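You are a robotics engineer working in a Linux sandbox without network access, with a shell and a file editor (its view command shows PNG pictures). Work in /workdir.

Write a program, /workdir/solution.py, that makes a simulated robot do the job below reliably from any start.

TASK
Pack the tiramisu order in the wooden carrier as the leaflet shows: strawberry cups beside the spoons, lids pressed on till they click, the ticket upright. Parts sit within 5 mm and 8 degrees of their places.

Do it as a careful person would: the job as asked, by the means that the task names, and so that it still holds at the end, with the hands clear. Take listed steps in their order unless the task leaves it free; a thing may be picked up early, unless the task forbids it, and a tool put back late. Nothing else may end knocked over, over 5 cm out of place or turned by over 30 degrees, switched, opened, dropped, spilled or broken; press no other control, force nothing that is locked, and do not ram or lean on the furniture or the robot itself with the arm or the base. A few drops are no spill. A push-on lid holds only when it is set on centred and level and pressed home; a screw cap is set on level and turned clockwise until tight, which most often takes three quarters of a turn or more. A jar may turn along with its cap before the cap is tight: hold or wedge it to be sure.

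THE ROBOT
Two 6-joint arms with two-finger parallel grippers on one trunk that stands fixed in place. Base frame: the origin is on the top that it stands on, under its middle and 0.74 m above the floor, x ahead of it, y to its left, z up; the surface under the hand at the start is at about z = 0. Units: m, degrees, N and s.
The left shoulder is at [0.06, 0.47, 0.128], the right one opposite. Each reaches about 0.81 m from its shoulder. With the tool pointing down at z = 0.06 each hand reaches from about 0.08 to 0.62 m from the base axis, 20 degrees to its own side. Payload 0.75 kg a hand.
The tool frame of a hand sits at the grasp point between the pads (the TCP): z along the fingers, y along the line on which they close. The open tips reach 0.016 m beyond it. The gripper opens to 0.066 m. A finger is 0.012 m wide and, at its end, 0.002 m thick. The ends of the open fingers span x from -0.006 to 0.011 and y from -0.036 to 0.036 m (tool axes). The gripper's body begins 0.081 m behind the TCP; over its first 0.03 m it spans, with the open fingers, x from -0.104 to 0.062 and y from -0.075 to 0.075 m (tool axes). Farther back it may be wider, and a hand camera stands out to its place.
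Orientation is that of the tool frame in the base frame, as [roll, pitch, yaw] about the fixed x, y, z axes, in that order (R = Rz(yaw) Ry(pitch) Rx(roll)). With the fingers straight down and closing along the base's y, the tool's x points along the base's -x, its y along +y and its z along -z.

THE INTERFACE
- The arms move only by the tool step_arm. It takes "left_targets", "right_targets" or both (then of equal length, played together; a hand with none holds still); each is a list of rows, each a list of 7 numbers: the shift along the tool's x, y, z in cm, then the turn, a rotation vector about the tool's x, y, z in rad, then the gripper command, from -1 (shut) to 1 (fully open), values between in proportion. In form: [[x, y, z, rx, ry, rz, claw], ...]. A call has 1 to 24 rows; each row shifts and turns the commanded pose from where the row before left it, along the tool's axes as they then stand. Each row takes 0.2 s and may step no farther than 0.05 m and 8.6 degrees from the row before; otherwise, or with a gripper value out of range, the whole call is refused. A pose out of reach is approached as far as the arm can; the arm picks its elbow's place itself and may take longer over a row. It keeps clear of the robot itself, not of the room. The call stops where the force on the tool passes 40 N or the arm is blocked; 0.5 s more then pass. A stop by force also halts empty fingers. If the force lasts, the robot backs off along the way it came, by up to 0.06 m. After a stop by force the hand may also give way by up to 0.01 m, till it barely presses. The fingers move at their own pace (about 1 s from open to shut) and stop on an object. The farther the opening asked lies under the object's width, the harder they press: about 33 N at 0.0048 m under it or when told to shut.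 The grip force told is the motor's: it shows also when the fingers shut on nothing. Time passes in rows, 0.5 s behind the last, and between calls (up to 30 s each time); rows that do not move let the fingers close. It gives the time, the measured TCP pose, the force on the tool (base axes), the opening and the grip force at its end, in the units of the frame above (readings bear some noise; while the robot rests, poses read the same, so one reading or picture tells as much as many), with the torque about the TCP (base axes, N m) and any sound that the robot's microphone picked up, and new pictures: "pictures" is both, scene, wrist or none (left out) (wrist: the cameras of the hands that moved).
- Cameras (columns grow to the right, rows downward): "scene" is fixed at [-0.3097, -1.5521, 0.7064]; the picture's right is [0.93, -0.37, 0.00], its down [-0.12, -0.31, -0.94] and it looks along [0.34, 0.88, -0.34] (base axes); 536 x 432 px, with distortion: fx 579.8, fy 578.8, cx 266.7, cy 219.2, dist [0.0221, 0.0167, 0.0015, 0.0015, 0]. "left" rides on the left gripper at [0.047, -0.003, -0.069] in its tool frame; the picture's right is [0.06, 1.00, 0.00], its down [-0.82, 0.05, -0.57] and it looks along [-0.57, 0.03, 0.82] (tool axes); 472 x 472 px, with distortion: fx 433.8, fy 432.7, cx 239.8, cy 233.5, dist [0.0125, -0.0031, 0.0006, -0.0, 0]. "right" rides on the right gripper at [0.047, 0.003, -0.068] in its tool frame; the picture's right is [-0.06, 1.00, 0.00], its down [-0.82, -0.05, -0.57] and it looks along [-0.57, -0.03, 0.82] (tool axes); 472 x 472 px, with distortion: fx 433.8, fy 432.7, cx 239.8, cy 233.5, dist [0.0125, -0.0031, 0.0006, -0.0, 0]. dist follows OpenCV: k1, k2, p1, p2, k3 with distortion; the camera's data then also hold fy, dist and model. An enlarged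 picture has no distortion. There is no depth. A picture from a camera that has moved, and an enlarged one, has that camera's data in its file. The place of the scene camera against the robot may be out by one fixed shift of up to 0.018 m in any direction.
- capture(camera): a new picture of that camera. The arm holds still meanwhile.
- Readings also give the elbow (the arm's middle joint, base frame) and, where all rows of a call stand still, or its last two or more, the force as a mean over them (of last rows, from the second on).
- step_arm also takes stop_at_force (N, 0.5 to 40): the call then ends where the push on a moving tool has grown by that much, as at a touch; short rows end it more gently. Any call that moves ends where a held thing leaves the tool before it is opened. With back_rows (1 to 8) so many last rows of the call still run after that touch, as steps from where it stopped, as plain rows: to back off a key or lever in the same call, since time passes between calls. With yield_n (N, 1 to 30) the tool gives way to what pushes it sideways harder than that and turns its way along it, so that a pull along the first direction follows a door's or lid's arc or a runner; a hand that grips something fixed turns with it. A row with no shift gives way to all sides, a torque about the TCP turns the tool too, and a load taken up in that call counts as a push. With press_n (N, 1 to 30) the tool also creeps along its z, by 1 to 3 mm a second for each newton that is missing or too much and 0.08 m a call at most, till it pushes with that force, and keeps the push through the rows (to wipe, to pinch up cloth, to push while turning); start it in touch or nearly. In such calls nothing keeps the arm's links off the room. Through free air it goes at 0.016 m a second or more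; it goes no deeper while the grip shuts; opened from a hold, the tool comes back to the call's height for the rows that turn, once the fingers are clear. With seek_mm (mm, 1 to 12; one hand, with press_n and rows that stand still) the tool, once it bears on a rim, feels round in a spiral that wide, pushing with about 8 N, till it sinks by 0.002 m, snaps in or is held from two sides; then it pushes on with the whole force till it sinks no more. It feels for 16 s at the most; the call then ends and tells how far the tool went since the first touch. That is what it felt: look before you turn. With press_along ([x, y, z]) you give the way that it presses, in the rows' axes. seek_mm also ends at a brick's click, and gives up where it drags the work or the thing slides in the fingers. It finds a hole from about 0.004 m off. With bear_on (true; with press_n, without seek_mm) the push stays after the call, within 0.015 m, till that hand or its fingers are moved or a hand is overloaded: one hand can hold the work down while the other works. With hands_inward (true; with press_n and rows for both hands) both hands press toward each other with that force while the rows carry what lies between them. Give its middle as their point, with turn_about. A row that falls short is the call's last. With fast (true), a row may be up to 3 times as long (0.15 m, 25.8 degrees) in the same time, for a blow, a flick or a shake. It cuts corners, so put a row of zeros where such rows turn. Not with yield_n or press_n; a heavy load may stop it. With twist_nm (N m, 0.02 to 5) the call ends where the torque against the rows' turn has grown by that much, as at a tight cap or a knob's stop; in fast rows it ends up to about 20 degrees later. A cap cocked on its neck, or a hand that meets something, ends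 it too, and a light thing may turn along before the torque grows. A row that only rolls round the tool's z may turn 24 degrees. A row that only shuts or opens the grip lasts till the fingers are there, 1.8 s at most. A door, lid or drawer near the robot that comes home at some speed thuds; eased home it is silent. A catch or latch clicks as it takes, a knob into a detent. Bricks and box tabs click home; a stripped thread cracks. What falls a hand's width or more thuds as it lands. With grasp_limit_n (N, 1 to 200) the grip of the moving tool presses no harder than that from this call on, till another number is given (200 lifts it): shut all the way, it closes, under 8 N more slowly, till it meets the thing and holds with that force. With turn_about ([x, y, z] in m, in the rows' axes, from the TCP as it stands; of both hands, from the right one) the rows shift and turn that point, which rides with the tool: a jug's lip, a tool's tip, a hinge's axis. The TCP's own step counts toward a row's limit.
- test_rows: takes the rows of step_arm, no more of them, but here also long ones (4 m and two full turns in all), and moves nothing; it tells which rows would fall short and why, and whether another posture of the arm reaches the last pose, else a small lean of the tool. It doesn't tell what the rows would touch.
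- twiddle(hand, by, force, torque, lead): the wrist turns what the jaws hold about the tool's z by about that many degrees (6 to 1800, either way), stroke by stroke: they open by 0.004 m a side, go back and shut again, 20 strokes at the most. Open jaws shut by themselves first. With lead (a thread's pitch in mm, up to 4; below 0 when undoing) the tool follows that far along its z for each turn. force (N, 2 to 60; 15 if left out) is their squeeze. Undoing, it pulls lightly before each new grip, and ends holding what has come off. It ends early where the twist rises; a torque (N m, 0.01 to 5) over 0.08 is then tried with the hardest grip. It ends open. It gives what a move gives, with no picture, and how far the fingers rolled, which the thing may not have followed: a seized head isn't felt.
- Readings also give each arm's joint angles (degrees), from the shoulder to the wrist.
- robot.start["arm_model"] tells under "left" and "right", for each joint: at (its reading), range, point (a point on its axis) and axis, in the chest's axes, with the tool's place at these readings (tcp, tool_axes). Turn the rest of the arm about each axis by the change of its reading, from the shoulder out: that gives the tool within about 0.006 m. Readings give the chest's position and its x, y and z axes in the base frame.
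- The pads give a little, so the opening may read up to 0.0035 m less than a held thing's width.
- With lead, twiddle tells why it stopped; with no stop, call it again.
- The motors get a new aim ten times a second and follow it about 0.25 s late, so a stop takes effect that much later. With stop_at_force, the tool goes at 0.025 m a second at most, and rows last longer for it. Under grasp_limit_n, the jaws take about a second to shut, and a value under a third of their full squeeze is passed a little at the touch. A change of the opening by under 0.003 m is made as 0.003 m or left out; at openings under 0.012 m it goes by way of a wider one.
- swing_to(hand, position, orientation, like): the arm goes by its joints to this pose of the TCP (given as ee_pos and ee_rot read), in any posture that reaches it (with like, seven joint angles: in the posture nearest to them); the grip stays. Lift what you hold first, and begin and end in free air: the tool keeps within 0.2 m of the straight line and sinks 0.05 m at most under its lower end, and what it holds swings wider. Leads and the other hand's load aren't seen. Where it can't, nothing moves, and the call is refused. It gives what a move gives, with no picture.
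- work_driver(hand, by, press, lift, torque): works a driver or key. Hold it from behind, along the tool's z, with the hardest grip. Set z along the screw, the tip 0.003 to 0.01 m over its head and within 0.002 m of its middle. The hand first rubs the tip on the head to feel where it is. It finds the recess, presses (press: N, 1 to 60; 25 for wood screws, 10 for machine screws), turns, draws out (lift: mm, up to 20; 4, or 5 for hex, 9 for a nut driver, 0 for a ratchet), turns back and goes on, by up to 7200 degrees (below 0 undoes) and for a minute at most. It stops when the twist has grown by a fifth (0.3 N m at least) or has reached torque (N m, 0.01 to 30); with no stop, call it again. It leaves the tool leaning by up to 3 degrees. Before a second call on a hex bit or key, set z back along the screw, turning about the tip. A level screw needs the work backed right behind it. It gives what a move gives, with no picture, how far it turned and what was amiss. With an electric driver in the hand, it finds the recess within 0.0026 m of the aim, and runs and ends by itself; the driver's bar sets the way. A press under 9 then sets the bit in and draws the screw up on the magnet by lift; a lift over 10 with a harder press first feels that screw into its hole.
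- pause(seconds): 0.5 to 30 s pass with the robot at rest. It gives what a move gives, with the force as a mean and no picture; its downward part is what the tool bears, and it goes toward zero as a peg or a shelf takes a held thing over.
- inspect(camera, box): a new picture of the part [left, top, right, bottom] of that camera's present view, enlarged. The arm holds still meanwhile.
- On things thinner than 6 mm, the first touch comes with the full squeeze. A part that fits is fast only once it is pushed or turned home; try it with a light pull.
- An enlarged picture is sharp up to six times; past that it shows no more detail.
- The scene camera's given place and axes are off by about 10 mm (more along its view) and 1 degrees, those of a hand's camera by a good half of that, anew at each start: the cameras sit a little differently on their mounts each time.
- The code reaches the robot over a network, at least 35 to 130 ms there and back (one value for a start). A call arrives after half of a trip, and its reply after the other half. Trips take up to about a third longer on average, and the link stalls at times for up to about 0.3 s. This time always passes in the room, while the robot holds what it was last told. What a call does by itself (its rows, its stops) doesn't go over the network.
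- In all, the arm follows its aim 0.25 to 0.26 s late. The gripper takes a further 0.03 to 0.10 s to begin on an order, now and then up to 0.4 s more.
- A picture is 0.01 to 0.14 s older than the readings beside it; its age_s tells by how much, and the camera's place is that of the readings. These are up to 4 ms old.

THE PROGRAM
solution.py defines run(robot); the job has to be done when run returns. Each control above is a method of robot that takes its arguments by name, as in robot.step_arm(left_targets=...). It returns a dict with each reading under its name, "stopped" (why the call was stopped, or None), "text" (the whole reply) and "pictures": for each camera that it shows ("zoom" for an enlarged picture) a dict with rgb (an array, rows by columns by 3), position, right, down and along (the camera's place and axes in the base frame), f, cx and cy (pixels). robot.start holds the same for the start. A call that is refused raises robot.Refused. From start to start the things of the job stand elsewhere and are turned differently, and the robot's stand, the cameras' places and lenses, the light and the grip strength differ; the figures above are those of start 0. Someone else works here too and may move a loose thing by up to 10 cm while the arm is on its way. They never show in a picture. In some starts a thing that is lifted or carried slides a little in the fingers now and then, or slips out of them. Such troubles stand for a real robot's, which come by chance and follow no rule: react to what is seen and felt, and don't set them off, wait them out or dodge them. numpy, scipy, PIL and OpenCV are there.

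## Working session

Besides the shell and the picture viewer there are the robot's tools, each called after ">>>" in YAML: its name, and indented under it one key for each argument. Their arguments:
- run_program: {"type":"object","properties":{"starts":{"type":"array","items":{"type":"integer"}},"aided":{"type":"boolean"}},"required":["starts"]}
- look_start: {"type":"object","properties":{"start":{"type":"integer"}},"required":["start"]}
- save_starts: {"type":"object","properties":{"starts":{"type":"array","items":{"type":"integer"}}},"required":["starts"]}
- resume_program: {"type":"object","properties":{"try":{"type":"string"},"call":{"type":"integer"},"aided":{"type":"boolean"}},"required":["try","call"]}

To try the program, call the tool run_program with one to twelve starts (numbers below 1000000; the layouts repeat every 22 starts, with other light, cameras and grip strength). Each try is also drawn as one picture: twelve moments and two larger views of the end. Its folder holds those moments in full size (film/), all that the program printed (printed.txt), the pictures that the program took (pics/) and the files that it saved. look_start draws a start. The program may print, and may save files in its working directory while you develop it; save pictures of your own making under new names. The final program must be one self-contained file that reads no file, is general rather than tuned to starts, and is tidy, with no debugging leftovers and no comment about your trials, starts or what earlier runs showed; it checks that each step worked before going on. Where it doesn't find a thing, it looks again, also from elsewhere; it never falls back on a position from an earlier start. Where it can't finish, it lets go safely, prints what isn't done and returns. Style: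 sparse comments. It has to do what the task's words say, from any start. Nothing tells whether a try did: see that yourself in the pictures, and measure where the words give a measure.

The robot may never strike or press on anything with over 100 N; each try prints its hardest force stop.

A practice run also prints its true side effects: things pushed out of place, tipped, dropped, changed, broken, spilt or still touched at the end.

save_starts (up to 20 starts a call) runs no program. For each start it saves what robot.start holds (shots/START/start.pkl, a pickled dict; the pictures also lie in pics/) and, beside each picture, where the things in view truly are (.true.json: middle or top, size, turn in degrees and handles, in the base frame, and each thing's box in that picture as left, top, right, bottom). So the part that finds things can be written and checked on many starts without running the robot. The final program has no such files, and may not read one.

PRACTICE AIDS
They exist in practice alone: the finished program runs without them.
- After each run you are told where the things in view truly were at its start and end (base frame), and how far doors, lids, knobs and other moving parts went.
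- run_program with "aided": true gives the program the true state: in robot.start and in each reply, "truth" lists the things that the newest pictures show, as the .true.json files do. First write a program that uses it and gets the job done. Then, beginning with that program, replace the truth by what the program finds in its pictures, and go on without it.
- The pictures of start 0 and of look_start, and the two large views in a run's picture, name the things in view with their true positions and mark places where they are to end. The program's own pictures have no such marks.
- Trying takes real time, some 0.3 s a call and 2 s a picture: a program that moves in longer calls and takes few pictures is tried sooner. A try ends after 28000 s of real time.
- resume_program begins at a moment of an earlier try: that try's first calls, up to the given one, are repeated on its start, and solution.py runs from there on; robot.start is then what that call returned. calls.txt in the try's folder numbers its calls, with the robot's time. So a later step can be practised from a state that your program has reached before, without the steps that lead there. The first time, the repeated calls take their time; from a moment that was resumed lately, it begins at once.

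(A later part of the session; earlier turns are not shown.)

```bash
cd /workdir && cat src/g_plan.py src/e_room.py
```

```text
# ---------------------------------------------------------------- choosing grips

class Hold:
    """A way to take a part; lengths in mm."""

    def __init__(self, headings, height, depth, width, opening, squeeze, back=0, cost=0.0):
        self.headings = np.array(headings) * DEG  # of the tool in the part's frame
        self.height, self.back = height * MM, back * MM  # of the grip on the part
        self.pad = np.array([2 * MM, 0, TIP - depth * MM])  # of the grip on the tool
        self.width, self.opening, self.squeeze, self.cost = width * MM, opening * MM, squeeze, cost
        self.thin = width < 3  # the hand's own camera then sees the part edge on
        self.turns = pose(np.zeros((len(headings), 3)), about(2, self.headings - self.headings[0]))

    def grasps(self, tilt):
        point = about(2, self.headings[0]) @ [-self.back, 0, self.height + 4 * MM * abs(np.sin(tilt))]
        return self.turns @ downward(point, self.headings[0], tilt) @ pose(-self.pad)


ANY = range(0, 360, 15)
CUP_HOLD = Hold(ANY, 57, 13, 51, 66, 10)
HOLDS = {ICE: [Hold((0, 180), 17.5, 5, 36, 52, 20)], HOLDER: [Hold((0, 180), 46, 10, 4, 26, 20)],
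         STRAWBERRY: [CUP_HOLD], COFFEE: [CUP_HOLD], LID: [Hold(ANY, 7, 4, 56, 66, 10)],
         SPOON: [Hold((90, 270), 84, 9, 2, 22, 20), Hold((0, 180), 82, 7, 17, 36, 15, cost=0.8)],
         TICKET: [Hold((0, 180), 74, 9, 0.6, 22, 20), Hold((0, 180), 74, 9, 0.6, 22, 20, back=20, cost=0.3)]}
# how high over its seat a part meets its opening, and how well centred it must be there along x and y (mm)
ENTRY = {ICE: (8, 1.2, 0.7), HOLDER: (9, 0.6, 0.6), STRAWBERRY: (29, 1.3, 1.3), COFFEE: (29, 1.3, 1.3),
         LID: (7, 0.8, 0.8), SPOON: (32, 0.5, 2), TICKET: (20, 0.9, 0.5)}
TILTS = np.arange(-48, 49, 8) * DEG
# where one arm may leave a thing for the other, or hold it out
SPOTS = np.array([flat(x, y) for x in np.arange(0.1, 0.55, 0.04) for y in np.arange(-0.2, 0.21, 0.04)])
MEETINGS = np.array([flat(x, y, yaw * DEG, 0.12) for x in (0.22, 0.3, 0.38) for y in (-0.08, 0, 0.08) for yaw in ANY])


def effort(room, arm, poses, thing, opening, leeway=0):
    """How awkward each tool pose is for taking or leaving a thing; infinite where it can't be had."""
    q = arm.angles(poses)
    strain = np.maximum(arm.strain(q), arm.strain(arm.angles(raised(poses, 0.045))))
    cost = np.where(strain < 0.97 + 0.12 * leeway, 3 * np.maximum(strain - 0.4, 0) ** 2, np.inf)
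    cost += 0.2 * (q[:, 5] / np.pi) ** 2 + 0.6 * (1 + poses[:, 2, 2]) + arm.shyness(q)
    cost += 2 * np.maximum(0, -poses[:, 1, 3] * np.sign(arm.shoulder[1]))
    ok = np.isfinite(cost)
    gap = clearance(arm, poses[ok], hand_balls(opening), room.obstacles(arm, thing, partner_at=[]), -1)
    cost[ok] += np.where(gap > (0.5 - 2 * leeway) * MM, np.maximum(1 - gap / 0.012, 0) ** 2, np.inf)
    return cost


def turn_cost(kind, angle):
    """The ticket should keep its printed side the way the leaflet shows."""
    return (kind is TICKET) * 0.6 * (1 - np.cos(angle))


def plan(room, thing, source, target):
    """The cost, arm, hold and grasp of the best way to carry a thing between two poses in one go."""
    best = np.inf, None, None, None
    for arm, hold, tilt in itertools.product(room.arms, HOLDS[thing.kind], TILTS):
        grasps = hold.grasps(tilt)
        end_on = (thing.kind in FLAT) * np.exp(-((tilt / DEG + 35) / 14) ** 2)  # as its camera would see it
        cost = hold.cost + end_on + effort(room, arm, source @ grasps, thing, hold.opening)
        if cost.min() < best[0]:
            turning = turn_cost(thing.kind, hold.headings[:, None] - hold.headings)
            cost += (effort(room, arm, target @ grasps, thing, hold.opening) + turning).min(1)
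            if cost.min() < best[0]:
                best = cost.min(), arm, hold, grasps[cost.argmin()]
    return best


def plan_handover(room, thing, hold, target):
    """The giving arm and its grasp, where it holds the thing out, and the other arm's grasp."""
    grasps, options = np.vstack([hold.grasps(tilt * DEG) for tilt in range(24, 65, 8)]), []

    def ways(arm, ends):
        costs = np.min([effort(room, arm, end @ grasps, thing, hold.opening) + extra for end, extra in ends], axis=0)
        return [(grasp, cost + effort(room, arm, MEETINGS @ grasp, thing, hold.opening))
                for grasp, cost in zip(grasps, costs) if cost < np.inf]

    for giver in room.arms:
        ends = zip(target @ hold.turns, turn_cost(thing.kind, hold.headings))
        for (first, a), (second, b) in itertools.product(ways(giver, [(thing.T, 0)]), ways(giver.partner, ends)):
            meeting = MEETINGS[np.argmin(a + b)]
            passing = pose(np.outer(np.linspace(-0.04, 0.04, 5), UP)) @ meeting @ second
            gap = clearance(giver.partner, passing, hand_balls(OPEN), [(hand_solids(OPEN), False, meeting @ first)])
            if gap.min() > 0.01 and min(a + b) < np.inf:
                options.append((min(a + b) - 30 * gap.min(), giver, first, meeting, second))
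    if not options:
        raise Trouble(f"the {thing.kind.name} can't be brought to its place")
    return min(options, key=lambda option: option[0])[1:]


def best_turn(room, arm, target):
    """Of the turns in which the held thing looks the same, the easiest one at the target."""
    thing, hold = arm.load, arm.hold
    cost = effort(room, arm, target @ hold.turns @ inv(arm.grip), thing, hold.opening, leeway=1)
    cost += turn_cost(thing.kind, hold.headings - hold.headings[0])
    if np.isinf(cost.min()):
        raise Blocked(f"the {thing.kind.name} can't be brought to its place")
    return hold.turns[cost.argmin()]


def seats(kind):
    """Where parts of a kind belong, in the carrier's frame."""
    holes = [flat(x * MM, y * MM, 0, FLOOR) for x, y in HOLES]
    return {ICE: [pose(UP * FLOOR)], HOLDER: [pose(UP * LEDGE)], STRAWBERRY: holes[:2], COFFEE: holes[2:],
            LID: [raised(hole, LID_SEAT) for hole in holes],
            SPOON: [flat(110.15 * MM, y * MM, 0, SPOON_FLOOR) for y in SPOON_SLOTS[::-1]],
            TICKET: [flat(0, 102 * MM, 0, TICKET_FLOOR)]}[kind]

# ---------------------------------------------------------------- clearance

def distance(solid, points, round_=False):
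    """Signed distance from points to a box, or to the upright cylinder in it."""
    half = (solid[1] - solid[0]) / 2
    x, y, z = (np.abs(points[..., axis] - middle) for axis, middle in enumerate(solid.mean(0)))
    away = np.array([np.hypot(x, y) - half[0], z - half[2]] if round_ else [x - half[0], y - half[1], z - half[2]])
    return np.sqrt((np.maximum(away, 0) ** 2).sum(0)) + np.minimum(away.max(0), 0)


def balls(solid, radius, pitch):
    """Spheres (x, y, z, r) that fill a box."""
    radius = min(radius, (solid[1] - solid[0]).min() / 2)
    axes = [np.linspace(low + radius, high - radius, int(np.ceil((high - low - 2 * radius - 1e-6) / pitch)) + 1)
            for low, high in solid.T]
    return np.array([(*p, radius) for p in itertools.product(*axes)])


LINK = 48 * MM
HAND_SOLIDS = [box(28, 64, -18, 18, -95, -58), box(-45, 64, -76, 76, -112, -81), box(-105, -45, -45, 45, -150, -81),
               box(-45, 40, -45, 45, -215, -112)]
HAND_BALLS = np.vstack([balls(solid, 16 * MM, 24 * MM) for solid in HAND_SOLIDS])
FINGER_BALLS = np.vstack([
    balls(box(max(-3.5 - 0.42 * h, -40), min(8.5 + 0.2 * h, 22), 0, 2 * r, 17 - h - r, 17 - h + r), r * MM,
          max(4, 1.3 * r) * MM)
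    for h, r in ((h, min(1 + 0.22 * h, 15)) for h in (1, 4, 8, 13, 19, 26, 35, 46, 59, 74, 90))])


def hand_balls(width):
    one = FINGER_BALLS + [0, width / 2, 0, 0]
    return np.vstack([one, one * [1, -1, 1, 1], HAND_BALLS])


def hand_solids(width):
    half = width / 2 / MM
    return HAND_SOLIDS + [
        np.sort(box(-4 - 0.42 * h, 9 + 0.2 * h, half, half + 2 + 0.44 * h, 17 - h, 27 - h) * [1, side, 1], axis=0)
        for h in range(10, 101, 10) for side in (-1, 1)]


def part_balls(kind, G):
    if kind.round:
        radius, top = kind.solids[0][1, 1:]
        rim = np.vstack([circle(radius - 5 * MM, z, 16)[0] for z in np.arange(5 * MM, top, 10 * MM)])
        spheres = np.c_[rim, np.full(len(rim), 5 * MM)]
    else:
        spheres = np.vstack([balls(solid, 6 * MM, 14 * MM) for solid in kind.solids])
    return np.c_[carry(G, spheres[:, :3]), spheres[:, 3]]


def forearm(arm, T):
    """An arm's forearm and elbow as an obstacle, with its tool at T."""
    _, axes, elbow, _ = arm.frames(arm.angles(T))
    half = LINK / MM
    return ([box(-half, half, -half, half, -half, arm.fore / MM + half)], True,
            pose(elbow, np.c_[np.cross(axes[2], axes[3]), axes[2], axes[3]]))


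def clearance(arm, poses, spheres, obstacles, floor=0.0):
    """For each tool pose, the least gap from the forearm and the spheres on the tool to the obstacles."""
    points = spheres[:, :3] @ poses[:, :3, :3].transpose(0, 2, 1) + poses[:, None, :3, 3]
    _, _, elbow, wrist = arm.frames(arm.angles(poses))
    points = np.hstack([points, np.linspace(elbow, wrist, 9, axis=1)])
    radii = np.r_[spheres[:, 3], [LINK] * 9]
    gap = points[..., 2] - floor
    for solids, round_, T in obstacles:
        local = carry(inv(T), points)
        near = distance(np.array([np.min(solids, (0, 1)), np.max(solids, (0, 1))]), local) - radii < 0.04
        for solid in solids if near.any() else ():
            gap[near] = np.minimum(gap[near], distance(solid, local[near], round_))
    return np.minimum((gap - radii).min(1), 0.04)


def sweep(A, B, axis, long_way):
    """Poses from A to B on an arc round an upright axis, keeping a load level."""
    share = np.linspace(0, 1, 25)
    a, b = (complex(*(T[:2, 3] - axis[:2])) for T in (A, B))
    ground = np.linspace(abs(a), abs(b), 25) * np.exp(1j * (np.angle(a) + share * np.angle(b / a)))
    spin = np.angle(complex(*B[:2, 1]) / complex(*A[:2, 1]))
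    spin -= long_way * np.sign(spin) * 2 * np.pi
    poses = blend(A, flat(0, 0, -spin) @ B, share)
    points = np.c_[ground.real + axis[0], ground.imag + axis[1], poses[:, 2, 3]]
    return pose(points, about(2, share * spin) @ poses[:, :3, :3])


def drawn_in(arm, T, by, aside=0.0):
    inward = unit((arm.shoulder - T[:3, 3]) * [1, 1, 0])
    return shifted(T, inward * by + np.cross(UP, inward) * aside)


def aloft(arm, T, height):
    """The pose raised to a height, and turned more plumb if the wrist needs that."""
    T = raised(T, max(0, height - T[2, 3]))
    poses = blend(T, pose(T[:3, 3], rot(np.cross(UP, T[:3, 2])) @ T[:3, :3]), (0, 0.3, 0.6))
    return poses[np.argmax(arm.strain(arm.angles(poses)) < 0.85)]


def facing(arm, target, heading, tilt, range_):
    """Tool pose that has the target at this range, in the part of the picture that is free of the fingers."""
    T = downward((0, 0, 0), heading, tilt)
    return shifted(T, target - carry(T @ arm.mount, unit(np.array([0, -0.1, 1])) * range_))


def outlook(arm, radius, z, tilt, azimuth):
    heading = np.sign(arm.shoulder[1]) * azimuth * DEG
    return downward(np.r_[arm.shoulder[:2] + radius * about(2, heading)[:2, 0], z], heading, tilt * DEG)


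# how far a way is lifted, drawn in and swung aside at either end: plain ones first, then an assortment
DETOURS = [[end, end] for end in itertools.product((0, 0.02, 0.04, 0.07, 0.1, 0.15), (0, 0.05), (0,))]
DETOURS += list(np.random.default_rng(0).uniform((0, 0, -1), 1, (90, 2, 3)) ** (2, 2, 3) * (0.2, 0.14, 0.12))
# radius round the shoulder, height, tilt and azimuth (below 0: inward)
PARKED = (0.15, 0.26, -20, -5)
OUTLOOKS = [(0.27, 0.31, -10, azimuth) for azimuth in (-86, -58, -30, -2)] + [(0.15, 0.26, -20, -65), PARKED]
OTHER_OUTLOOKS = [(0.3, 0.3, 8, azimuth) for azimuth in (-72, -44, -16, 12)] + [(0.17, 0.27, -20, -35), PARKED]


class Thing:
    def __init__(self, kind):
        self.kind, self.T = kind, None
        self.base, self.seat = None, None  # the rack or carrier that it sits in, and its pose there
        self.seen_home = False

    @property
    def middle(self):
        return carry(self.T, UP * self.kind.height)


class Room:
    """The arms and the things on the table."""

    def __init__(self, robot):
        self.robot = robot
        self.left, self.right = self.arms = [Arm(robot, hand) for hand in HANDS]
        self.left.partner, self.right.partner = self.right, self.left
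        self.things = [Thing(kind) for kind in [CARRIER, LEAFLET, RACK] + ORDER]
        self.carrier, self.leaflet, self.rack = self.things[:3]
        self.fixed = [([box(-55, 55, -55, 55, 0, 600)], True, pose())]
        for arm in self.arms:
            berth = [box(-116, 116, -116, 116, 0, 90), box(-70, 70, -70, 70, 0, 165)]
            self.fixed.append((berth, True, flat(*arm.shoulder[:2])))

    def all_of(self, *kinds):
        return [thing for thing in self.things if thing.kind in kinds]

    def carrying(self, thing):
        return next((arm for arm in self.arms if arm.load is thing), None)

    def standing(self, *skip):
        return [t for t in self.things if t.T is not None and t not in skip and not self.carrying(t)]

    def put(self, thing, T, base=None):
        thing.T, thing.base, thing.seat = T, base, base and inv(base.T) @ T
        for other in self.things:
            if other.base is thing:
                other.T = T @ other.seat

    def obstacles(self, arm, *skip, partner_at=None):
        """What an arm must keep clear of, with the other hand where it is or at the poses given."""
        found = self.fixed + [(t.kind.solids, t.kind.round, t.T) for t in self.standing(*skip)]
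        other = arm.partner
        for T in [other.tool()] if partner_at is None else partner_at:
            found += [(hand_solids(other.width), False, T), forearm(other, T)]
            if other.load and other.load not in skip:
                found.append((other.load.kind.solids, other.load.kind.round, T @ other.grip))
        return found

    def vacant(self, thing, T, *skip):
        """Whether a thing would stand clear of all else at a pose."""
        spheres = part_balls(thing.kind, T)
        return all((distance(solid, carry(inv(P), spheres[:, :3]), round_) - spheres[:, 3]).min() > 0.012
                   for solids, round_, P in self.obstacles(self.left, thing, *skip, partner_at=[]) for solid in solids)

    def route(self, arm, goal):
        """A clear joint path to a pose, as low as may be but above whatever stands on the table."""
        start, obstacles, spheres = arm.tool(), self.obstacles(arm), hand_balls(arm.width)
        if arm.load:
            spheres = np.vstack([spheres, part_balls(arm.load.kind, arm.grip)])
        ends = np.array([start, goal])
        needed = clearance(arm, ends, spheres, obstacles) - 1.5 * MM
        if needed[1] < -2 * MM:
            raise Blocked(f"something is where the {arm.hand} hand should go")
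        allowed = max(0.9, arm.strain(arm.angles(ends)).max() + 0.05)
        lowest = (ends[:, 2, 3] - (ends[:, 2, :3] @ spheres[:, :3].T + ends[:, 2:3, 3]).min(1)).max() + 0.072
        best = None
        for detour, way in itertools.product(DETOURS, range(3)):
            A, B = (aloft(arm, drawn_in(arm, T, *by), max(min(ends[:, 2, 3]), lowest) + lift)
                    for T, (lift, *by) in zip(ends, detour))
            if way == 2:
                across = np.linspace(arm.angles(A), arm.angles(B), 25)
            else:
                across = arm.angles(sweep(A, B, arm.shoulder, way))
            path = np.vstack([arm.angles(blend(start, A, np.linspace(0, 1, 7))), across,
                              arm.angles(blend(B, goal, np.linspace(0, 1, 7)))])
            if arm.strain(path).max() > allowed or np.abs(np.diff(path, axis=0)).max() > 25 * DEG:
                continue
            poses = arm.tool(path)
            # near either end the gap may be as small as it is there
            along = np.linalg.norm(poses[:, None, :3, 3] - ends[:, :3, 3], axis=2)
            least = np.minimum((needed + 0.15 * along).min(1), 0.018)
            spare = (clearance(arm, poses, spheres, obstacles) - least).min()
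            if spare >= 0:
                return path
            if best is None or spare > best[0]:
                best = spare, path
        if best is None or best[0] < -0.008:
            raise Blocked(f"the {arm.hand} arm has no clear way")
        return best[1]

    def travel(self, arm, goal):
        if not arm.load and arm.claw < 1:
            arm.fingers(OPEN)
        for _ in range(3):
            if np.abs(arm.angles(goal) - arm.q).max() < 0.7 * DEG or arm.follow(self.route(arm, goal))[1]:
                return
            arm.glide(raised(arm.tool(), 0.04))
        raise Trouble(f"the {arm.hand} arm is held up")

    def park(self, arm):
        if arm.claw < 1 or np.abs(arm.angles(outlook(arm, *PARKED)) - arm.q).max() > 12 * DEG:
            self.travel(arm, outlook(arm, *PARKED))

    def vantages(self, arm, target, ranges, partner_at=None):
        """Easy, clear tool poses from which the camera faces a point."""
        azimuth = np.arctan2(*(target - arm.shoulder)[1::-1])
        poses = np.array([facing(arm, target, azimuth + turn * DEG, tilt * DEG, range_) for range_ in ranges
                          for turn in range(-90, 91, 15) for tilt in (-25, -12, 0, 12, 25, 38)])
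        poses = poses[arm.strain(arm.angles(poses)) < 0.72]
        gaps = clearance(arm, poses, hand_balls(OPEN), self.obstacles(arm, partner_at=partner_at), 0.05)
        return poses[gaps > 0.03]

    def blank(self, arm):
        """A view that serves only to tell what a camera would have in sight."""
        return View(self.robot.start["pictures"][arm.hand], arm)

    def look(self, arm):
        return View(self.robot.capture(camera=arm.hand)["pictures"][arm.hand], arm)
```

```bash
cd /workdir && cat src/d_arm.py && cat tmp/ed.py
```

```text
# ---------------------------------------------------------------- arms

JOINTS = [0, 1, 3, 4, 5, 6]
OPEN = 66 * MM
STIFFNESS = np.array([43, 265, 227, 10, 37, 10])  # of the joints, N m / rad
LEAST_BEND = np.array([-np.inf, -np.inf, 2, -np.inf, 2, -np.inf]) * DEG  # beyond straight a joint would fold back
# joint offsets, shift of the arm's base, length and turn of the hand
ERROR_SIZES = np.r_[np.array([1.3, 0.7, 0.7, 3, 2.5, 2.5]) * DEG, [1.5 * MM] * 4, [0.4 * DEG] * 3]
# how far the reckoned pose of a hand may be off, as its calibration goes on
UNTRIED, TRIED, CALIBRATED = (spread(*[shift] * 3, *[turn] * 3) for shift, turn in ((10, 3), (3, 0.8), (1.2, 0.3)))


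def camera_pose(picture):
    axes = np.array([picture["right"], picture["down"], picture["along"]]).T
    return pose(picture["position"], Rotation.from_matrix(axes).as_matrix())


class Arm:
    """Kinematics, calibration and motion of one arm. Angles q are those that the motors read."""

    def __init__(self, robot, hand):
        self.robot, self.hand, start = robot, hand, robot.start
        model = start["arm_model"][hand]
        chest = np.array([0, 0, start["chest position"][2]]).round(3)
        points, axes = (np.array(model[key])[JOINTS] for key in ("point", "axis"))
        self.shoulder = points[1] + chest
        self.upper, self.fore, self.palm = np.linalg.norm(
            [points[2] - points[1], points[4] - points[2], model["tcp"] - points[4]], axis=1)
        at = self.solve(pose(model["tcp"] + chest, np.array(model["tool_axes"]).T))
        signs = np.sign((axes * self.frames(at)[1]).sum(1))
        room = (np.array(model["range"]) - np.array(model["at"])[:, None])[JOINTS] * DEG
        self.limits = np.sort(at[:, None] + signs[:, None] * room)
        self.errors = np.zeros(len(ERROR_SIZES))
        self.doubt = UNTRIED
        self.droop = np.zeros(6)
        self.claw, self.partner, self.clicked = 1.0, None, False
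        self.load, self.hold, self.grip, self.loose = None, None, None, None
        self.grey, self.table = None, np.inf
        self.failures = []
        self.read(start)
        self.command = self.q + self.lags(self.q)[0]
        self.mount = inv(self.chain(self.q)) @ camera_pose(start["pictures"][hand])

    def read(self, reply):
        turn = Rotation.from_euler("xyz", reply[self.hand + "_ee_rot"], degrees=True)
        self.q = self.solve(pose(reply[self.hand + "_ee_pos"], turn.as_matrix()))
        self.width = reply[self.hand + "_width"]
        self.clicked |= any(sound in str(reply.get("heard")) for sound in ("snap", "click"))

    def frames(self, q):
        """Tool pose, joint axes, elbow and wrist."""
        waist = about(2, q[..., 0])
        fore = waist @ about(1, q[..., 1] + q[..., 2])
        rolled = fore @ about(0, q[..., 3])
        hand = rolled @ about(1, q[..., 4]) @ about(0, q[..., 5])
        elbow = self.shoulder + self.upper * (waist @ about(1, q[..., 1]))[..., 0]
        wrist = elbow + self.fore * fore[..., 0]
        axes = [waist[..., 2], waist[..., 1], waist[..., 1], fore[..., 0], rolled[..., 1], hand[..., 0]]
        tool = pose(wrist + self.palm * hand[..., 0], hand @ about(1, np.pi / 2))
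        return tool, np.stack(axes, -2), elbow, wrist

    def chain(self, q):
        return self.frames(q)[0]

    def solve(self, T):
        """Joint angles for a pose; the elbow is straight where it is out of reach."""
        x, y, z = np.moveaxis(T[..., :3, 3] - self.palm * T[..., :3, 2] - self.shoulder, -1, 0)
        cosine = (x * x + y * y + z * z - self.upper ** 2 - self.fore ** 2) / (2 * self.upper * self.fore)
        waist, elbow = np.arctan2(y, x), np.arccos(np.clip(cosine, -1, 1))
        shoulder = -np.arctan2(z, np.hypot(x, y)) - np.arctan2(
            self.fore * np.sin(elbow), self.upper + self.fore * np.cos(elbow))
        N = about(1, -shoulder - elbow) @ about(2, -waist) @ T[..., :3, :3] @ about(1, -np.pi / 2)
        return np.stack([waist, shoulder, elbow, np.arctan2(N[..., 1, 0], -N[..., 2, 0]),
                         np.arccos(np.clip(N[..., 0, 0], -1, 1)), np.arctan2(N[..., 0, 1], N[..., 0, 2])], -1)

    def ends(self):
        return pose(self.errors[6:9]), twist(np.r_[0, 0, self.errors[9:]])

    def tool(self, q=None):
        """Where the tool truly is."""
        base, hand = self.ends()
        return base @ self.chain((self.q if q is None else q) + self.errors[:6]) @ hand

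    def angles(self, T):
        base, hand = self.ends()
        return self.solve(inv(base) @ T @ inv(hand)) - self.errors[:6]

    def strain(self, q):
        """0 for an easy posture, 1 and more at a limit or a singularity."""
        room = np.minimum(q - self.limits[:, 0], self.limits[:, 1] - q).min(-1) / DEG
        elbow, roll, pitch = np.moveaxis(q[..., 2:5], -1, 0) / DEG
        return np.max([(16 - room) / 12, (50 - elbow) / 34, (40 - pitch) / 25, (np.abs(roll) - 70) / 60,
                       0 * room], axis=0)

    def shyness(self, q):
        """A cost for postures like those in which the present step has failed."""
        return sum(np.exp(-((q - failure) ** 2).sum(-1) / (25 * DEG) ** 2) for failure in self.failures)

    def send(self, commands, **options):
        """Plays joint commands as rows. Returns the last reply and whether all rows ran."""
        rows, previous = [], self.command
        for command in commands:
            step = untwist(inv(self.chain(previous)) @ self.chain(command))
            parts = int(max(np.linalg.norm(step[:3]) / 0.046, np.linalg.norm(step[3:]) / (8 * DEG))) + 1
            for q in np.linspace(previous, command, parts + 1)[1:]:
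                step = untwist(inv(self.chain(previous)) @ self.chain(q))
                rows.append([*map(float, step[:3] * 100), *map(float, step[3:]), float(self.claw)])
                previous = q
        for first in range(0, len(rows), 24):
            try:
                reply = self.robot.step_arm(**{self.hand + "_targets": rows[first:first + 24]}, **options)
            except self.robot.Refused as refusal:
                raise Trouble(f"a move of the {self.hand} arm was refused") from refusal
            self.read(reply)
            self.partner.read(reply)
            whole = not reply["stopped"] and not any("out of reach" in key for key in reply)
            if not whole:
                previous, self.droop = self.q, np.zeros(6)
                break
        self.command = previous
        if self.load and (self.width < self.hold.width / 4 or "left the tool" in str(reply["stopped"])):
            raise Slipped(f"the {self.load.kind.name} slipped out of the fingers")
        return reply, whole

    def paced(self, path, pace):
        """Rows' worth of a joint path, eased at both ends."""
        poses = self.chain(path)
        shift = np.linalg.norm(np.diff(poses[:, :3, 3], axis=0), axis=1)
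        turn = Rotation.from_matrix(poses[:-1, :3, :3].transpose(0, 2, 1) @ poses[1:, :3, :3]).magnitude()
        done = np.r_[0, np.cumsum(np.maximum(shift / pace, turn / min(7 * DEG, 4 * pace)) + 1e-9)]
        for count in itertools.count(1):
            steps = np.minimum(np.minimum(np.arange(count) + 1, count - np.arange(count)) * 0.3, 1)
            if steps.sum() >= done[-1]:
                marks = np.cumsum(steps) / steps.sum() * done[-1]
                return np.array([np.interp(marks, done, joint) for joint in path.T]).T

    def lags(self, q):
        """How far the commands must lead the joints, against gravity and against friction."""
        inner, outer = (np.hypot(*(p - self.shoulder)[:2]) for p in self.frames(q)[2:])
        sag = np.array([0, -2.7 * outer, -1.1 * (outer - inner), 0, 0, 0])
        return sag * DEG, np.array([0.13, 2 * outer, 0.1 + 0.7 * abs(outer - inner), 0.07, 0.14, 0.11]) * DEG

    def follow(self, path, pace=0.04, **options):
        """Moves along a joint path, and learns what droop the model of the lags leaves."""
        before = mark = self.q
        lead, ways, commands = self.command - before, np.zeros(6), []
        for q in self.paced(np.vstack([before, path]), pace):
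            going = np.abs(q - mark) > 0.05 * DEG
            ways, mark = np.where(going, np.sign(q - mark), ways), np.where(going, q, mark)
            sag, friction = self.lags(q)
            commands.append(q + np.where(ways != 0, sag + self.droop + ways * friction, lead))
        reply, whole = self.send(np.maximum(commands + commands[-1:], LEAST_BEND), **options)
        if whole:
            lag = np.clip(self.command - self.q - sag, -6 * DEG, 6 * DEG)
            moved = ways * (self.q - before) > 0.15 * DEG
            self.droop = np.where(moved, lag - ways * friction, np.clip(self.droop, lag - friction, lag + friction))
        return reply, whole

    def glide(self, goal, pace=0.02, **options):
        return self.follow(self.angles(blend(self.tool(), goal, np.linspace(0, 1, 7)[1:])), pace, **options)

    def fingers(self, width, **options):
        self.claw = 2 * min(width / OPEN, 1) - 1
        return self.send([self.command], **options)[0]

    def error(self, goal, point):
        T = self.tool()
        return np.r_[carry(goal, point) - carry(T, point), rotvec(goal[:3, :3] @ T[:3, :3].T)]

    def jacobian(self, point):
        T, axes, elbow, wrist = self.frames(self.q)
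        levers = carry(T, point) - [self.shoulder, self.shoulder, elbow, wrist, wrist, wrist]
        return np.c_[np.cross(axes, levers), axes].T

    def correct(self, error, point):
        weights = 1 / np.r_[0.3 * MM, 0.3 * MM, 0.6 * MM, [0.3 * DEG] * 3]
        J = self.jacobian(point) * weights[:, None]
        change = np.linalg.solve(J.T @ J + np.eye(6) / (1.5 * DEG) ** 2, J.T @ (error * weights))
        return self.follow([self.q + change], 0.02)

    def push(self, point):
        """The downward force at a point, but for a constant, from how far shoulder and elbow trail."""
        levers = -self.jacobian(point)[2, 1:3]
        return levers @ (self.droop * STIFFNESS)[1:3] / (levers @ levers)

    def descend(self, goal, point, gate, gauge):
        """Lowers a point that rides with the tool, plumb over its goal from the gate's height on.

        The gauge scales a sideways error so that 1 is just near enough. Returns how high over the goal
        the point ends: more than a little if something bears it.
        """
        if self.strain(self.angles(goal)) > 1.2:
            raise Blocked(f"the {self.hand} arm doesn't reach that far")
        error, patience = self.error(goal, point), 10
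        pushes, free = [self.push(point)], self.droop
        for _ in range(45):
            height = -error[2]
            if height < 0.7 * MM:
                break
            room = height - gate - 4 * MM
            step = np.clip(room if height > gate else (gate - height) / 2, 2.5 * MM, 8 * MM)
            off = np.linalg.norm(gauge @ error[:2]) > 1 or abs(error[3:]).max() > 0.8 * DEG
            if off and patience and height > gate + 1.5 * MM:
                step = min(room / 2, 8 * MM)
                patience -= step < 2.5 * MM
            error *= 0.9 if np.hypot(*error[:2]) > 2 * MM else 0.7 if height > gate else 0.4
            step = min(step, height + 0.3 * MM)
            error[2] = -step
            whole = self.correct(error, point)[1]
            error = self.error(goal, point)
            load = self.push(point) - np.median(pushes)
            stalled = height + error[2] < step / 2 and len(pushes) > 2
            delicate = self.load and -error[2] < gate + 3 * MM
            if not whole or load > (4.5 if stalled else 8) * (1 if delicate else 1.7):
                break
            if load < 1.5 or len(pushes) < 3:
                pushes.append(self.push(point))
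                free = self.droop if -error[2] > gate + 2 * MM else free
        self.droop = free
        return -error[2]

    def relax(self):
        """Stops pushing on whatever the tool bears on."""
        self.send([self.q + self.lags(self.q)[0] + self.droop])

    def press(self, point):
        """Presses a point that rides with the tool straight down, harder and harder, until it clicks."""
        rest, give = self.command, -self.jacobian(point)[2] / STIFFNESS
        for force in range(6, 46, 3):
            if self.clicked:
                break
            reply, whole = self.send([rest + give * force] * 2)
            if not whole:
                return
            if np.linalg.norm(reply[self.hand + "_wrist_force"]) > 35:
                break
        self.send([rest])
def sub(f,a,b,n=1):
    f='/workdir/'+f; s=open(f).read(); assert a in s,(f,a); open(f,'w').write(s.replace(a,b) if n==0 else s.replace(a,b,n))
def cut(f,a,b,new):
    f='/workdir/'+f; s=open(f).read(); i=s.index(a); j=s.index(b,i) if b else len(s); open(f,'w').write(s[:i]+new+s[j:])
```

```bash
cd /workdir && cat src/f_survey.py
```

```text
# ---------------------------------------------------------------- finding things

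STILL = spread(2, 2, 0.1, 0.1, 0.1, 1.5)
ROUGH = spread(12, 12, 0.1, 0.1, 0.1, 6)
TABLE = ((0.0, 0.66), (-0.62, 0.68))


def expect(room, view, thing, T, cov, doubt=None, partner_at=None):
    """A fit, not yet settled, of a thing near the pose T."""
    arm, back = view.arm, inv(view.camera)
    if doubt is None:  # an arm reckons best near the carrier, on which it is calibrated
        doubt = arm.doubt * (1 if room.carrier.T is None else 1 + (apart(T, room.carrier.T) / 0.3) ** 2)
    cov = cov + seen_from(arm.mount @ back @ T, doubt)
    screens = [(solids, back @ P, thing.kind is SPOON and solids is SPOON.solids)
               for solids, _, P in room.obstacles(arm, thing, partner_at=partner_at)]
    if arm.load not in (None, thing):
        screens.append((arm.load.kind.solids, inv(arm.mount) @ arm.grip, False))
    return Fit(view, thing.kind.shape, back @ T, cov, screens)


def settled(fit, kind):
    sigma, size = np.sqrt(np.diag(fit.cov)), np.abs(np.array(kind.solids)).max() / 2
    reach = 2.5 * np.hypot(sigma[:3].max(), size * sigma[3:].max()) * fit.view.f[0] / np.linalg.norm(fit.M[:3, 3])
    return fit.settle(int(np.clip(reach, 5, 70)))


def sight(room, view, thing, T, cov, doubt=None):
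    """Fits a thing near the pose T.

    A long part's sides match anywhere along it, so it is tried further on too, unless the carrier shades its ends.
    """
    fit = settled(expect(room, view, thing, T, cov, doubt), thing.kind)
    if thing.kind in LONG and fit.support < 0.93 and np.linalg.norm((T - room.carrier.T)[:3, 3]) > 0.035:
        others = [settled(expect(room, view, thing, T @ flat(x, 0), cov + spread(5, 0, 0, 0, 0, 0), doubt), thing.kind)
                  for x in np.linspace(-0.065, 0.065, 10)]
        other = max(others, key=lambda other: other.count * other.support ** 2)
        if other.good and other.count > fit.count and other.support > fit.support + 0.07:
            other.guess = fit.guess
            return other
    return fit


def upright(fit, kind):
    """The pose on the table of a thing that a fit has found."""
    middle = carry(fit.T, UP * kind.height)
    return flat(*middle[:2], 0 if kind.round else yaw_of(fit.T))


def coverage(view, kind, T):
    """The share of a part's corners that lie in a view."""
    corners = np.reshape([list(itertools.product(*solid.T)) for solid in kind.solids], (-1, 3))
    here = carry(inv(view.camera) @ T, corners)
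    return (view.shows(view.project(here)) & (here[:, 2] > 0.02)).mean()


def best_views(views, kind, T, count):
    """The views that show the most of a part, from the nearest."""
    def merit(view):
        return coverage(view, kind, T) ** 2 / np.linalg.norm((view.camera - T)[:3, 3])
    return [view for view in sorted(views, key=merit, reverse=True)[:count] if coverage(view, kind, T) > 0.3]


def plan_view(views, tint, z, xs, ys):
    """The level z seen from above: how much each spot looks like that material, -0.5 to 0.5."""
    points = np.stack([*np.meshgrid(xs, ys), np.full((len(ys), len(xs)), z)], -1).reshape(-1, 3)
    total, weight = np.zeros(len(points)), np.full(len(points), 1e-6)
    for view in views:
        camera = view.camera
        here = carry(inv(camera), points)
        uv = view.project(here)
        w = view.shows(uv) * (here[:, 2] > 0.02) * ((camera[2, 3] - z) / np.linalg.norm(here, axis=1)) ** 4
        total += w * (sample(view.map(tint), uv.reshape(len(ys), len(xs), 2)).ravel() - 0.5)
        weight += w
    return (total / weight).reshape(len(ys), len(xs)).astype(np.float32)


def candidates(views, kind, area, count, pitch=4 * MM):
    """Likely poses of a part in an area, the best first, by its footprint."""
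    reach = int(np.abs(np.array(kind.solids)[:, :, :2]).max() * 1.45 / pitch) + 5
    xs, ys = (np.arange(low - reach * pitch, high + reach * pitch, pitch) for low, high in area)
    image = plan_view(views, "wood or card" if kind is CARRIER else kind.shape.tint, kind.height, xs, ys)
    steps = np.arange(-reach, reach + 1) * pitch
    grid = np.stack(np.meshgrid(steps, steps, [0.0]), -1)[:, :, 0]
    outline = [solid * [1, 1, 0] + [[0, 0, -1], [0, 0, 1]] for solid in kind.solids]
    yaws = np.arange(-40, 41, 4) if kind is LEAFLET else np.arange(0, 1 if kind.round else 180, 4)
    scores = []
    for yaw in yaws * DEG:
        away = np.min([distance(solid, grid @ about(2, yaw), kind.round) for solid in outline], axis=0)
        inside, outside = away < -2 * MM, (away > 3 * MM) & (away < 15 * MM)
        template = (inside / inside.sum() - outside / outside.sum()).astype(np.float32)
        scores.append(cv2.matchTemplate(image, template, cv2.TM_CCORR))
    score, which, found = np.max(scores, axis=0), np.argmax(scores, axis=0), []
    while len(found) < count and score.max() > 0.25:
        row, column = np.unravel_index(score.argmax(), score.shape)
        found.append(flat(xs[column + reach], ys[row + reach], yaws[which[row, column]] * DEG))
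        cv2.circle(score, (int(column), int(row)), max(10, reach // 2), 0, -1)
    return found


def confirm(room, thing, views, guesses, cov):
    """Takes the guess that the views bear out best as the thing's pose."""
    kind = thing.kind
    views = best_views(views, kind, guesses[0], 3)
    trials = [[sight(room, view, thing, T, cov) for view in views] for T in guesses]
    fits = max(trials, key=lambda fits: sum(fit.count * fit.support for fit in fits))
    for fit in fits:
        if fit.good and np.linalg.eigvalsh(fit.cov[:2, :2])[-1] < (3 * MM) ** 2:
            T = upright(fit, kind)
            twins = [t for t in room.standing(thing) if t.kind.round and kind.round]
            if all(apart(T, t.T) > 0.04 for t in twins):
                room.put(thing, T)
                return True
    return False


def orient_rack(room, views, before):
    """Settles which way round the rack stands: as it did before, or else by the ticket."""
    rack = room.rack
    ways = [rack.T, rack.T @ flat(0, 0, np.pi)]
    if before is not None:
        return room.put(rack, max(ways, key=lambda T: T[:3, 0] @ before[:3, 0]))
    slot = flat(0, RACK_TICKET * MM, 0, TICKET.height)
    xs = np.arange(-0.02, 0.021, 0.004)
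    rack.T = max(ways, key=lambda T: plan_view(views, "yellow", slot[2, 3], *((T @ slot)[:2, 3:] + xs)).sum())
    for thing, y in zip(room.all_of(TICKET) + room.all_of(SPOON), (RACK_TICKET,) + RACK_SLOTS):
        room.put(thing, rack.T @ flat(0, y * MM, -np.pi / 2, RACK_FLOOR), rack)


def locate(room, thing, views, anywhere=False):
    """Finds a thing that stands on the table: where it was, or near there, or anywhere."""
    kind, before = thing.kind, thing.T
    if before is not None and confirm(room, thing, views, [before], STILL):
        return True
    area = TABLE if anywhere or before is None else before[:2, 3:] + [-0.13, 0.13]
    for T in candidates(views, kind, area, 10 if kind.round else 4):
        if confirm(room, thing, views, [T @ flat(0, 0, k * np.pi / 2) for k in range(kind.turns)], ROUGH):
            if kind is RACK:
                orient_rack(room, views, before)
            return True
    return False


def calibrate(arms, fits):
    """Fits both arms' errors to sightings of one part that lies still on the table."""
    count = len(ERROR_SIZES)
    start = np.r_[fits[0].T[:2, 3], yaw_of(fits[0].T)]
    weights = []
    for fit in fits:
        cov = fit.cov + seen_from(fit.view.arm.mount @ fit.M, spread(0.4, 0.4, 0.4, 0.12, 0.12, 0.12))
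        weights.append(np.linalg.inv(np.linalg.cholesky(cov)))

    def place(x):
        return flat(*(start + x[2 * count:] * [50 * MM, 50 * MM, 10 * DEG]))

    def misses(x):
        for arm, errors in zip(arms, x[:2 * count].reshape(2, count)):
            arm.errors = errors * ERROR_SIZES
        back = inv(place(x))
        return np.array([weight @ untwist(back @ fit.view.camera @ fit.M) for fit, weight in zip(fits, weights)])

    x = np.concatenate([arm.errors / ERROR_SIZES for arm in arms] + [np.zeros(3)])
    for tolerance in (1e6, 100, 25, 15):
        miss = misses(x)
        trust = 1 / np.sqrt(1 + (miss ** 2).sum(1, keepdims=True) / tolerance)
        J = np.array([((misses(x + step) - miss) * trust).ravel() * 1e3 for step in np.eye(len(x)) * 1e-3]).T
        x = x - np.linalg.solve(J.T @ J + np.eye(len(x)), J.T @ (miss * trust).ravel() + x)
    misses(x)
    return place(x)


def find_mount(arm, views):
    """Finds the camera's place on the hand from the open fingers, which stay put in its pictures."""
    view = View({**views[0].picture, "rgb": np.mean([view.picture["rgb"] for view in views], axis=0)}, arm)
    view.free[2:-2, 3:-2] = True
    told = arm.mount
    cov = seen_from(inv(told), spread(6, 6, 6, 0.35, 0.35, 0.35))
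    fits = [Fit(view, Fingers(view.width), inv(told @ pose(UP * depth * MM)), cov).settle(70)
            for depth in (0, -6, 6, -12, 12)]
    best = max(fits, key=lambda fit: fit.support)
    if best.support < 0.5:
        return
    arm.mount = inv(best.M)
    arm.grey = np.median([view.grey for view in views], axis=0)
    arm.table = np.median([view.table for view in views])
    for view in views:
        view.develop()


def scan(room, arm, outlooks=OUTLOOKS):
    room.park(arm.partner)
    views = []
    for place in outlooks:
        room.travel(arm, outlook(arm, *place))
        views.append(room.look(arm))
    return views


def spot_carrier(room, view, doubt):
    """Fits the carrier in a view whose arm may be far off in its reckoning."""
    carrier = room.carrier
    fits = [sight(room, view, carrier, carrier.T, STILL, doubt)]
    if fits[0].support < 0.9:
        for T in candidates([view], CARRIER, carrier.T[:2, 3:] + [-0.13, 0.13], 1):
            quarters = np.round((yaw_of(carrier.T) - yaw_of(T)) / (np.pi / 2))
            fits.append(sight(room, view, carrier, T @ flat(0, 0, quarters * np.pi / 2), STILL, doubt))
        fits += [sight(room, view, carrier, fit.T, STILL, doubt) for fit in fits if fit.support > 0.3]
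    return max(fits, key=lambda fit: fit.count * fit.support)


def calibrate_on_carrier(room, views, needed):
    """Calibrates the arms, on the clearest sightings first; False unless so many of each camera's then agree."""
    carrier = room.carrier
    for doubt, least in (UNTRIED, 0.8), (TRIED, 0.7), (CALIBRATED, 0.7):
        fits = [spot_carrier(room, view, doubt) for view in views if coverage(view, CARRIER, carrier.T) > 0.1]
        fits = [fit for fit in fits if fit.support > least and fit.count > 80]
        if {fit.view.arm for fit in fits} != set(room.arms):
            return False
        carrier.T = calibrate(room.arms, fits)
    agreed = [fit.view.arm for fit in fits if np.linalg.norm((fit.T - carrier.T)[:3, 3]) < 5 * MM]
    return all(agreed.count(arm) >= needed for arm in room.arms)


def understand(room, views, doubt):
    """Finds all that the views show, given how far the arms' reckoning may be off."""
    for arm in room.arms:
        arm.doubt = doubt
    for T in candidates(views, LEAFLET, TABLE, 1):
        room.leaflet.T = T @ pose((-5 * MM, 0, 0), about(1, 27 * DEG))  # it leans back
    for thing in room.all_of(RACK, ICE, HOLDER, STRAWBERRY, COFFEE, LID):
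        locate(room, thing, views)
    return room.leaflet.T is not None and room.rack.T is not None


def circle_carrier(room, arm, views):
    """Pictures of the carrier from postures unlike those of the views so far."""
    poses = room.vantages(arm, room.carrier.middle, (0.26, 0.32))
    seen, more = [view.q for view in views if view.arm is arm], []
    for _ in range(min(5, len(poses))):
        seen.append(arm.angles(poses[np.linalg.norm(arm.angles(poses)[:, None] - seen, axis=2).min(1).argmax()]))
        try:
            room.travel(arm, arm.tool(seen[-1]))
        except Blocked:
            continue
        more.append(room.look(arm))
    room.park(arm)
    return more


def survey(room):
    """Finds the things on the table and calibrates both arms on the carrier."""
    views = []
    for outlooks in OUTLOOKS, OTHER_OUTLOOKS:
        for arm in room.arms:
            views += scan(room, arm, outlooks)
            if arm.grey is None:
                find_mount(arm, [view for view in views if view.arm is arm])
        calibrated = (all(arm.grey is not None for arm in room.arms) and locate(room, room.carrier, views)
                      and calibrate_on_carrier(room, views, 1))
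        if calibrated and understand(room, views, TRIED):
            break
    if not calibrated:
        raise Trouble("the cameras don't find their fingers and the carrier")
    for _ in range(3):
        for arm in room.arms[::-1]:
            views += circle_carrier(room, arm, views)
        if calibrate_on_carrier(room, views, 4):
            understand(room, views, CALIBRATED)
            return
        locate(room, room.carrier, views[-5:])
    raise Trouble("the cameras don't agree on the carrier")
```

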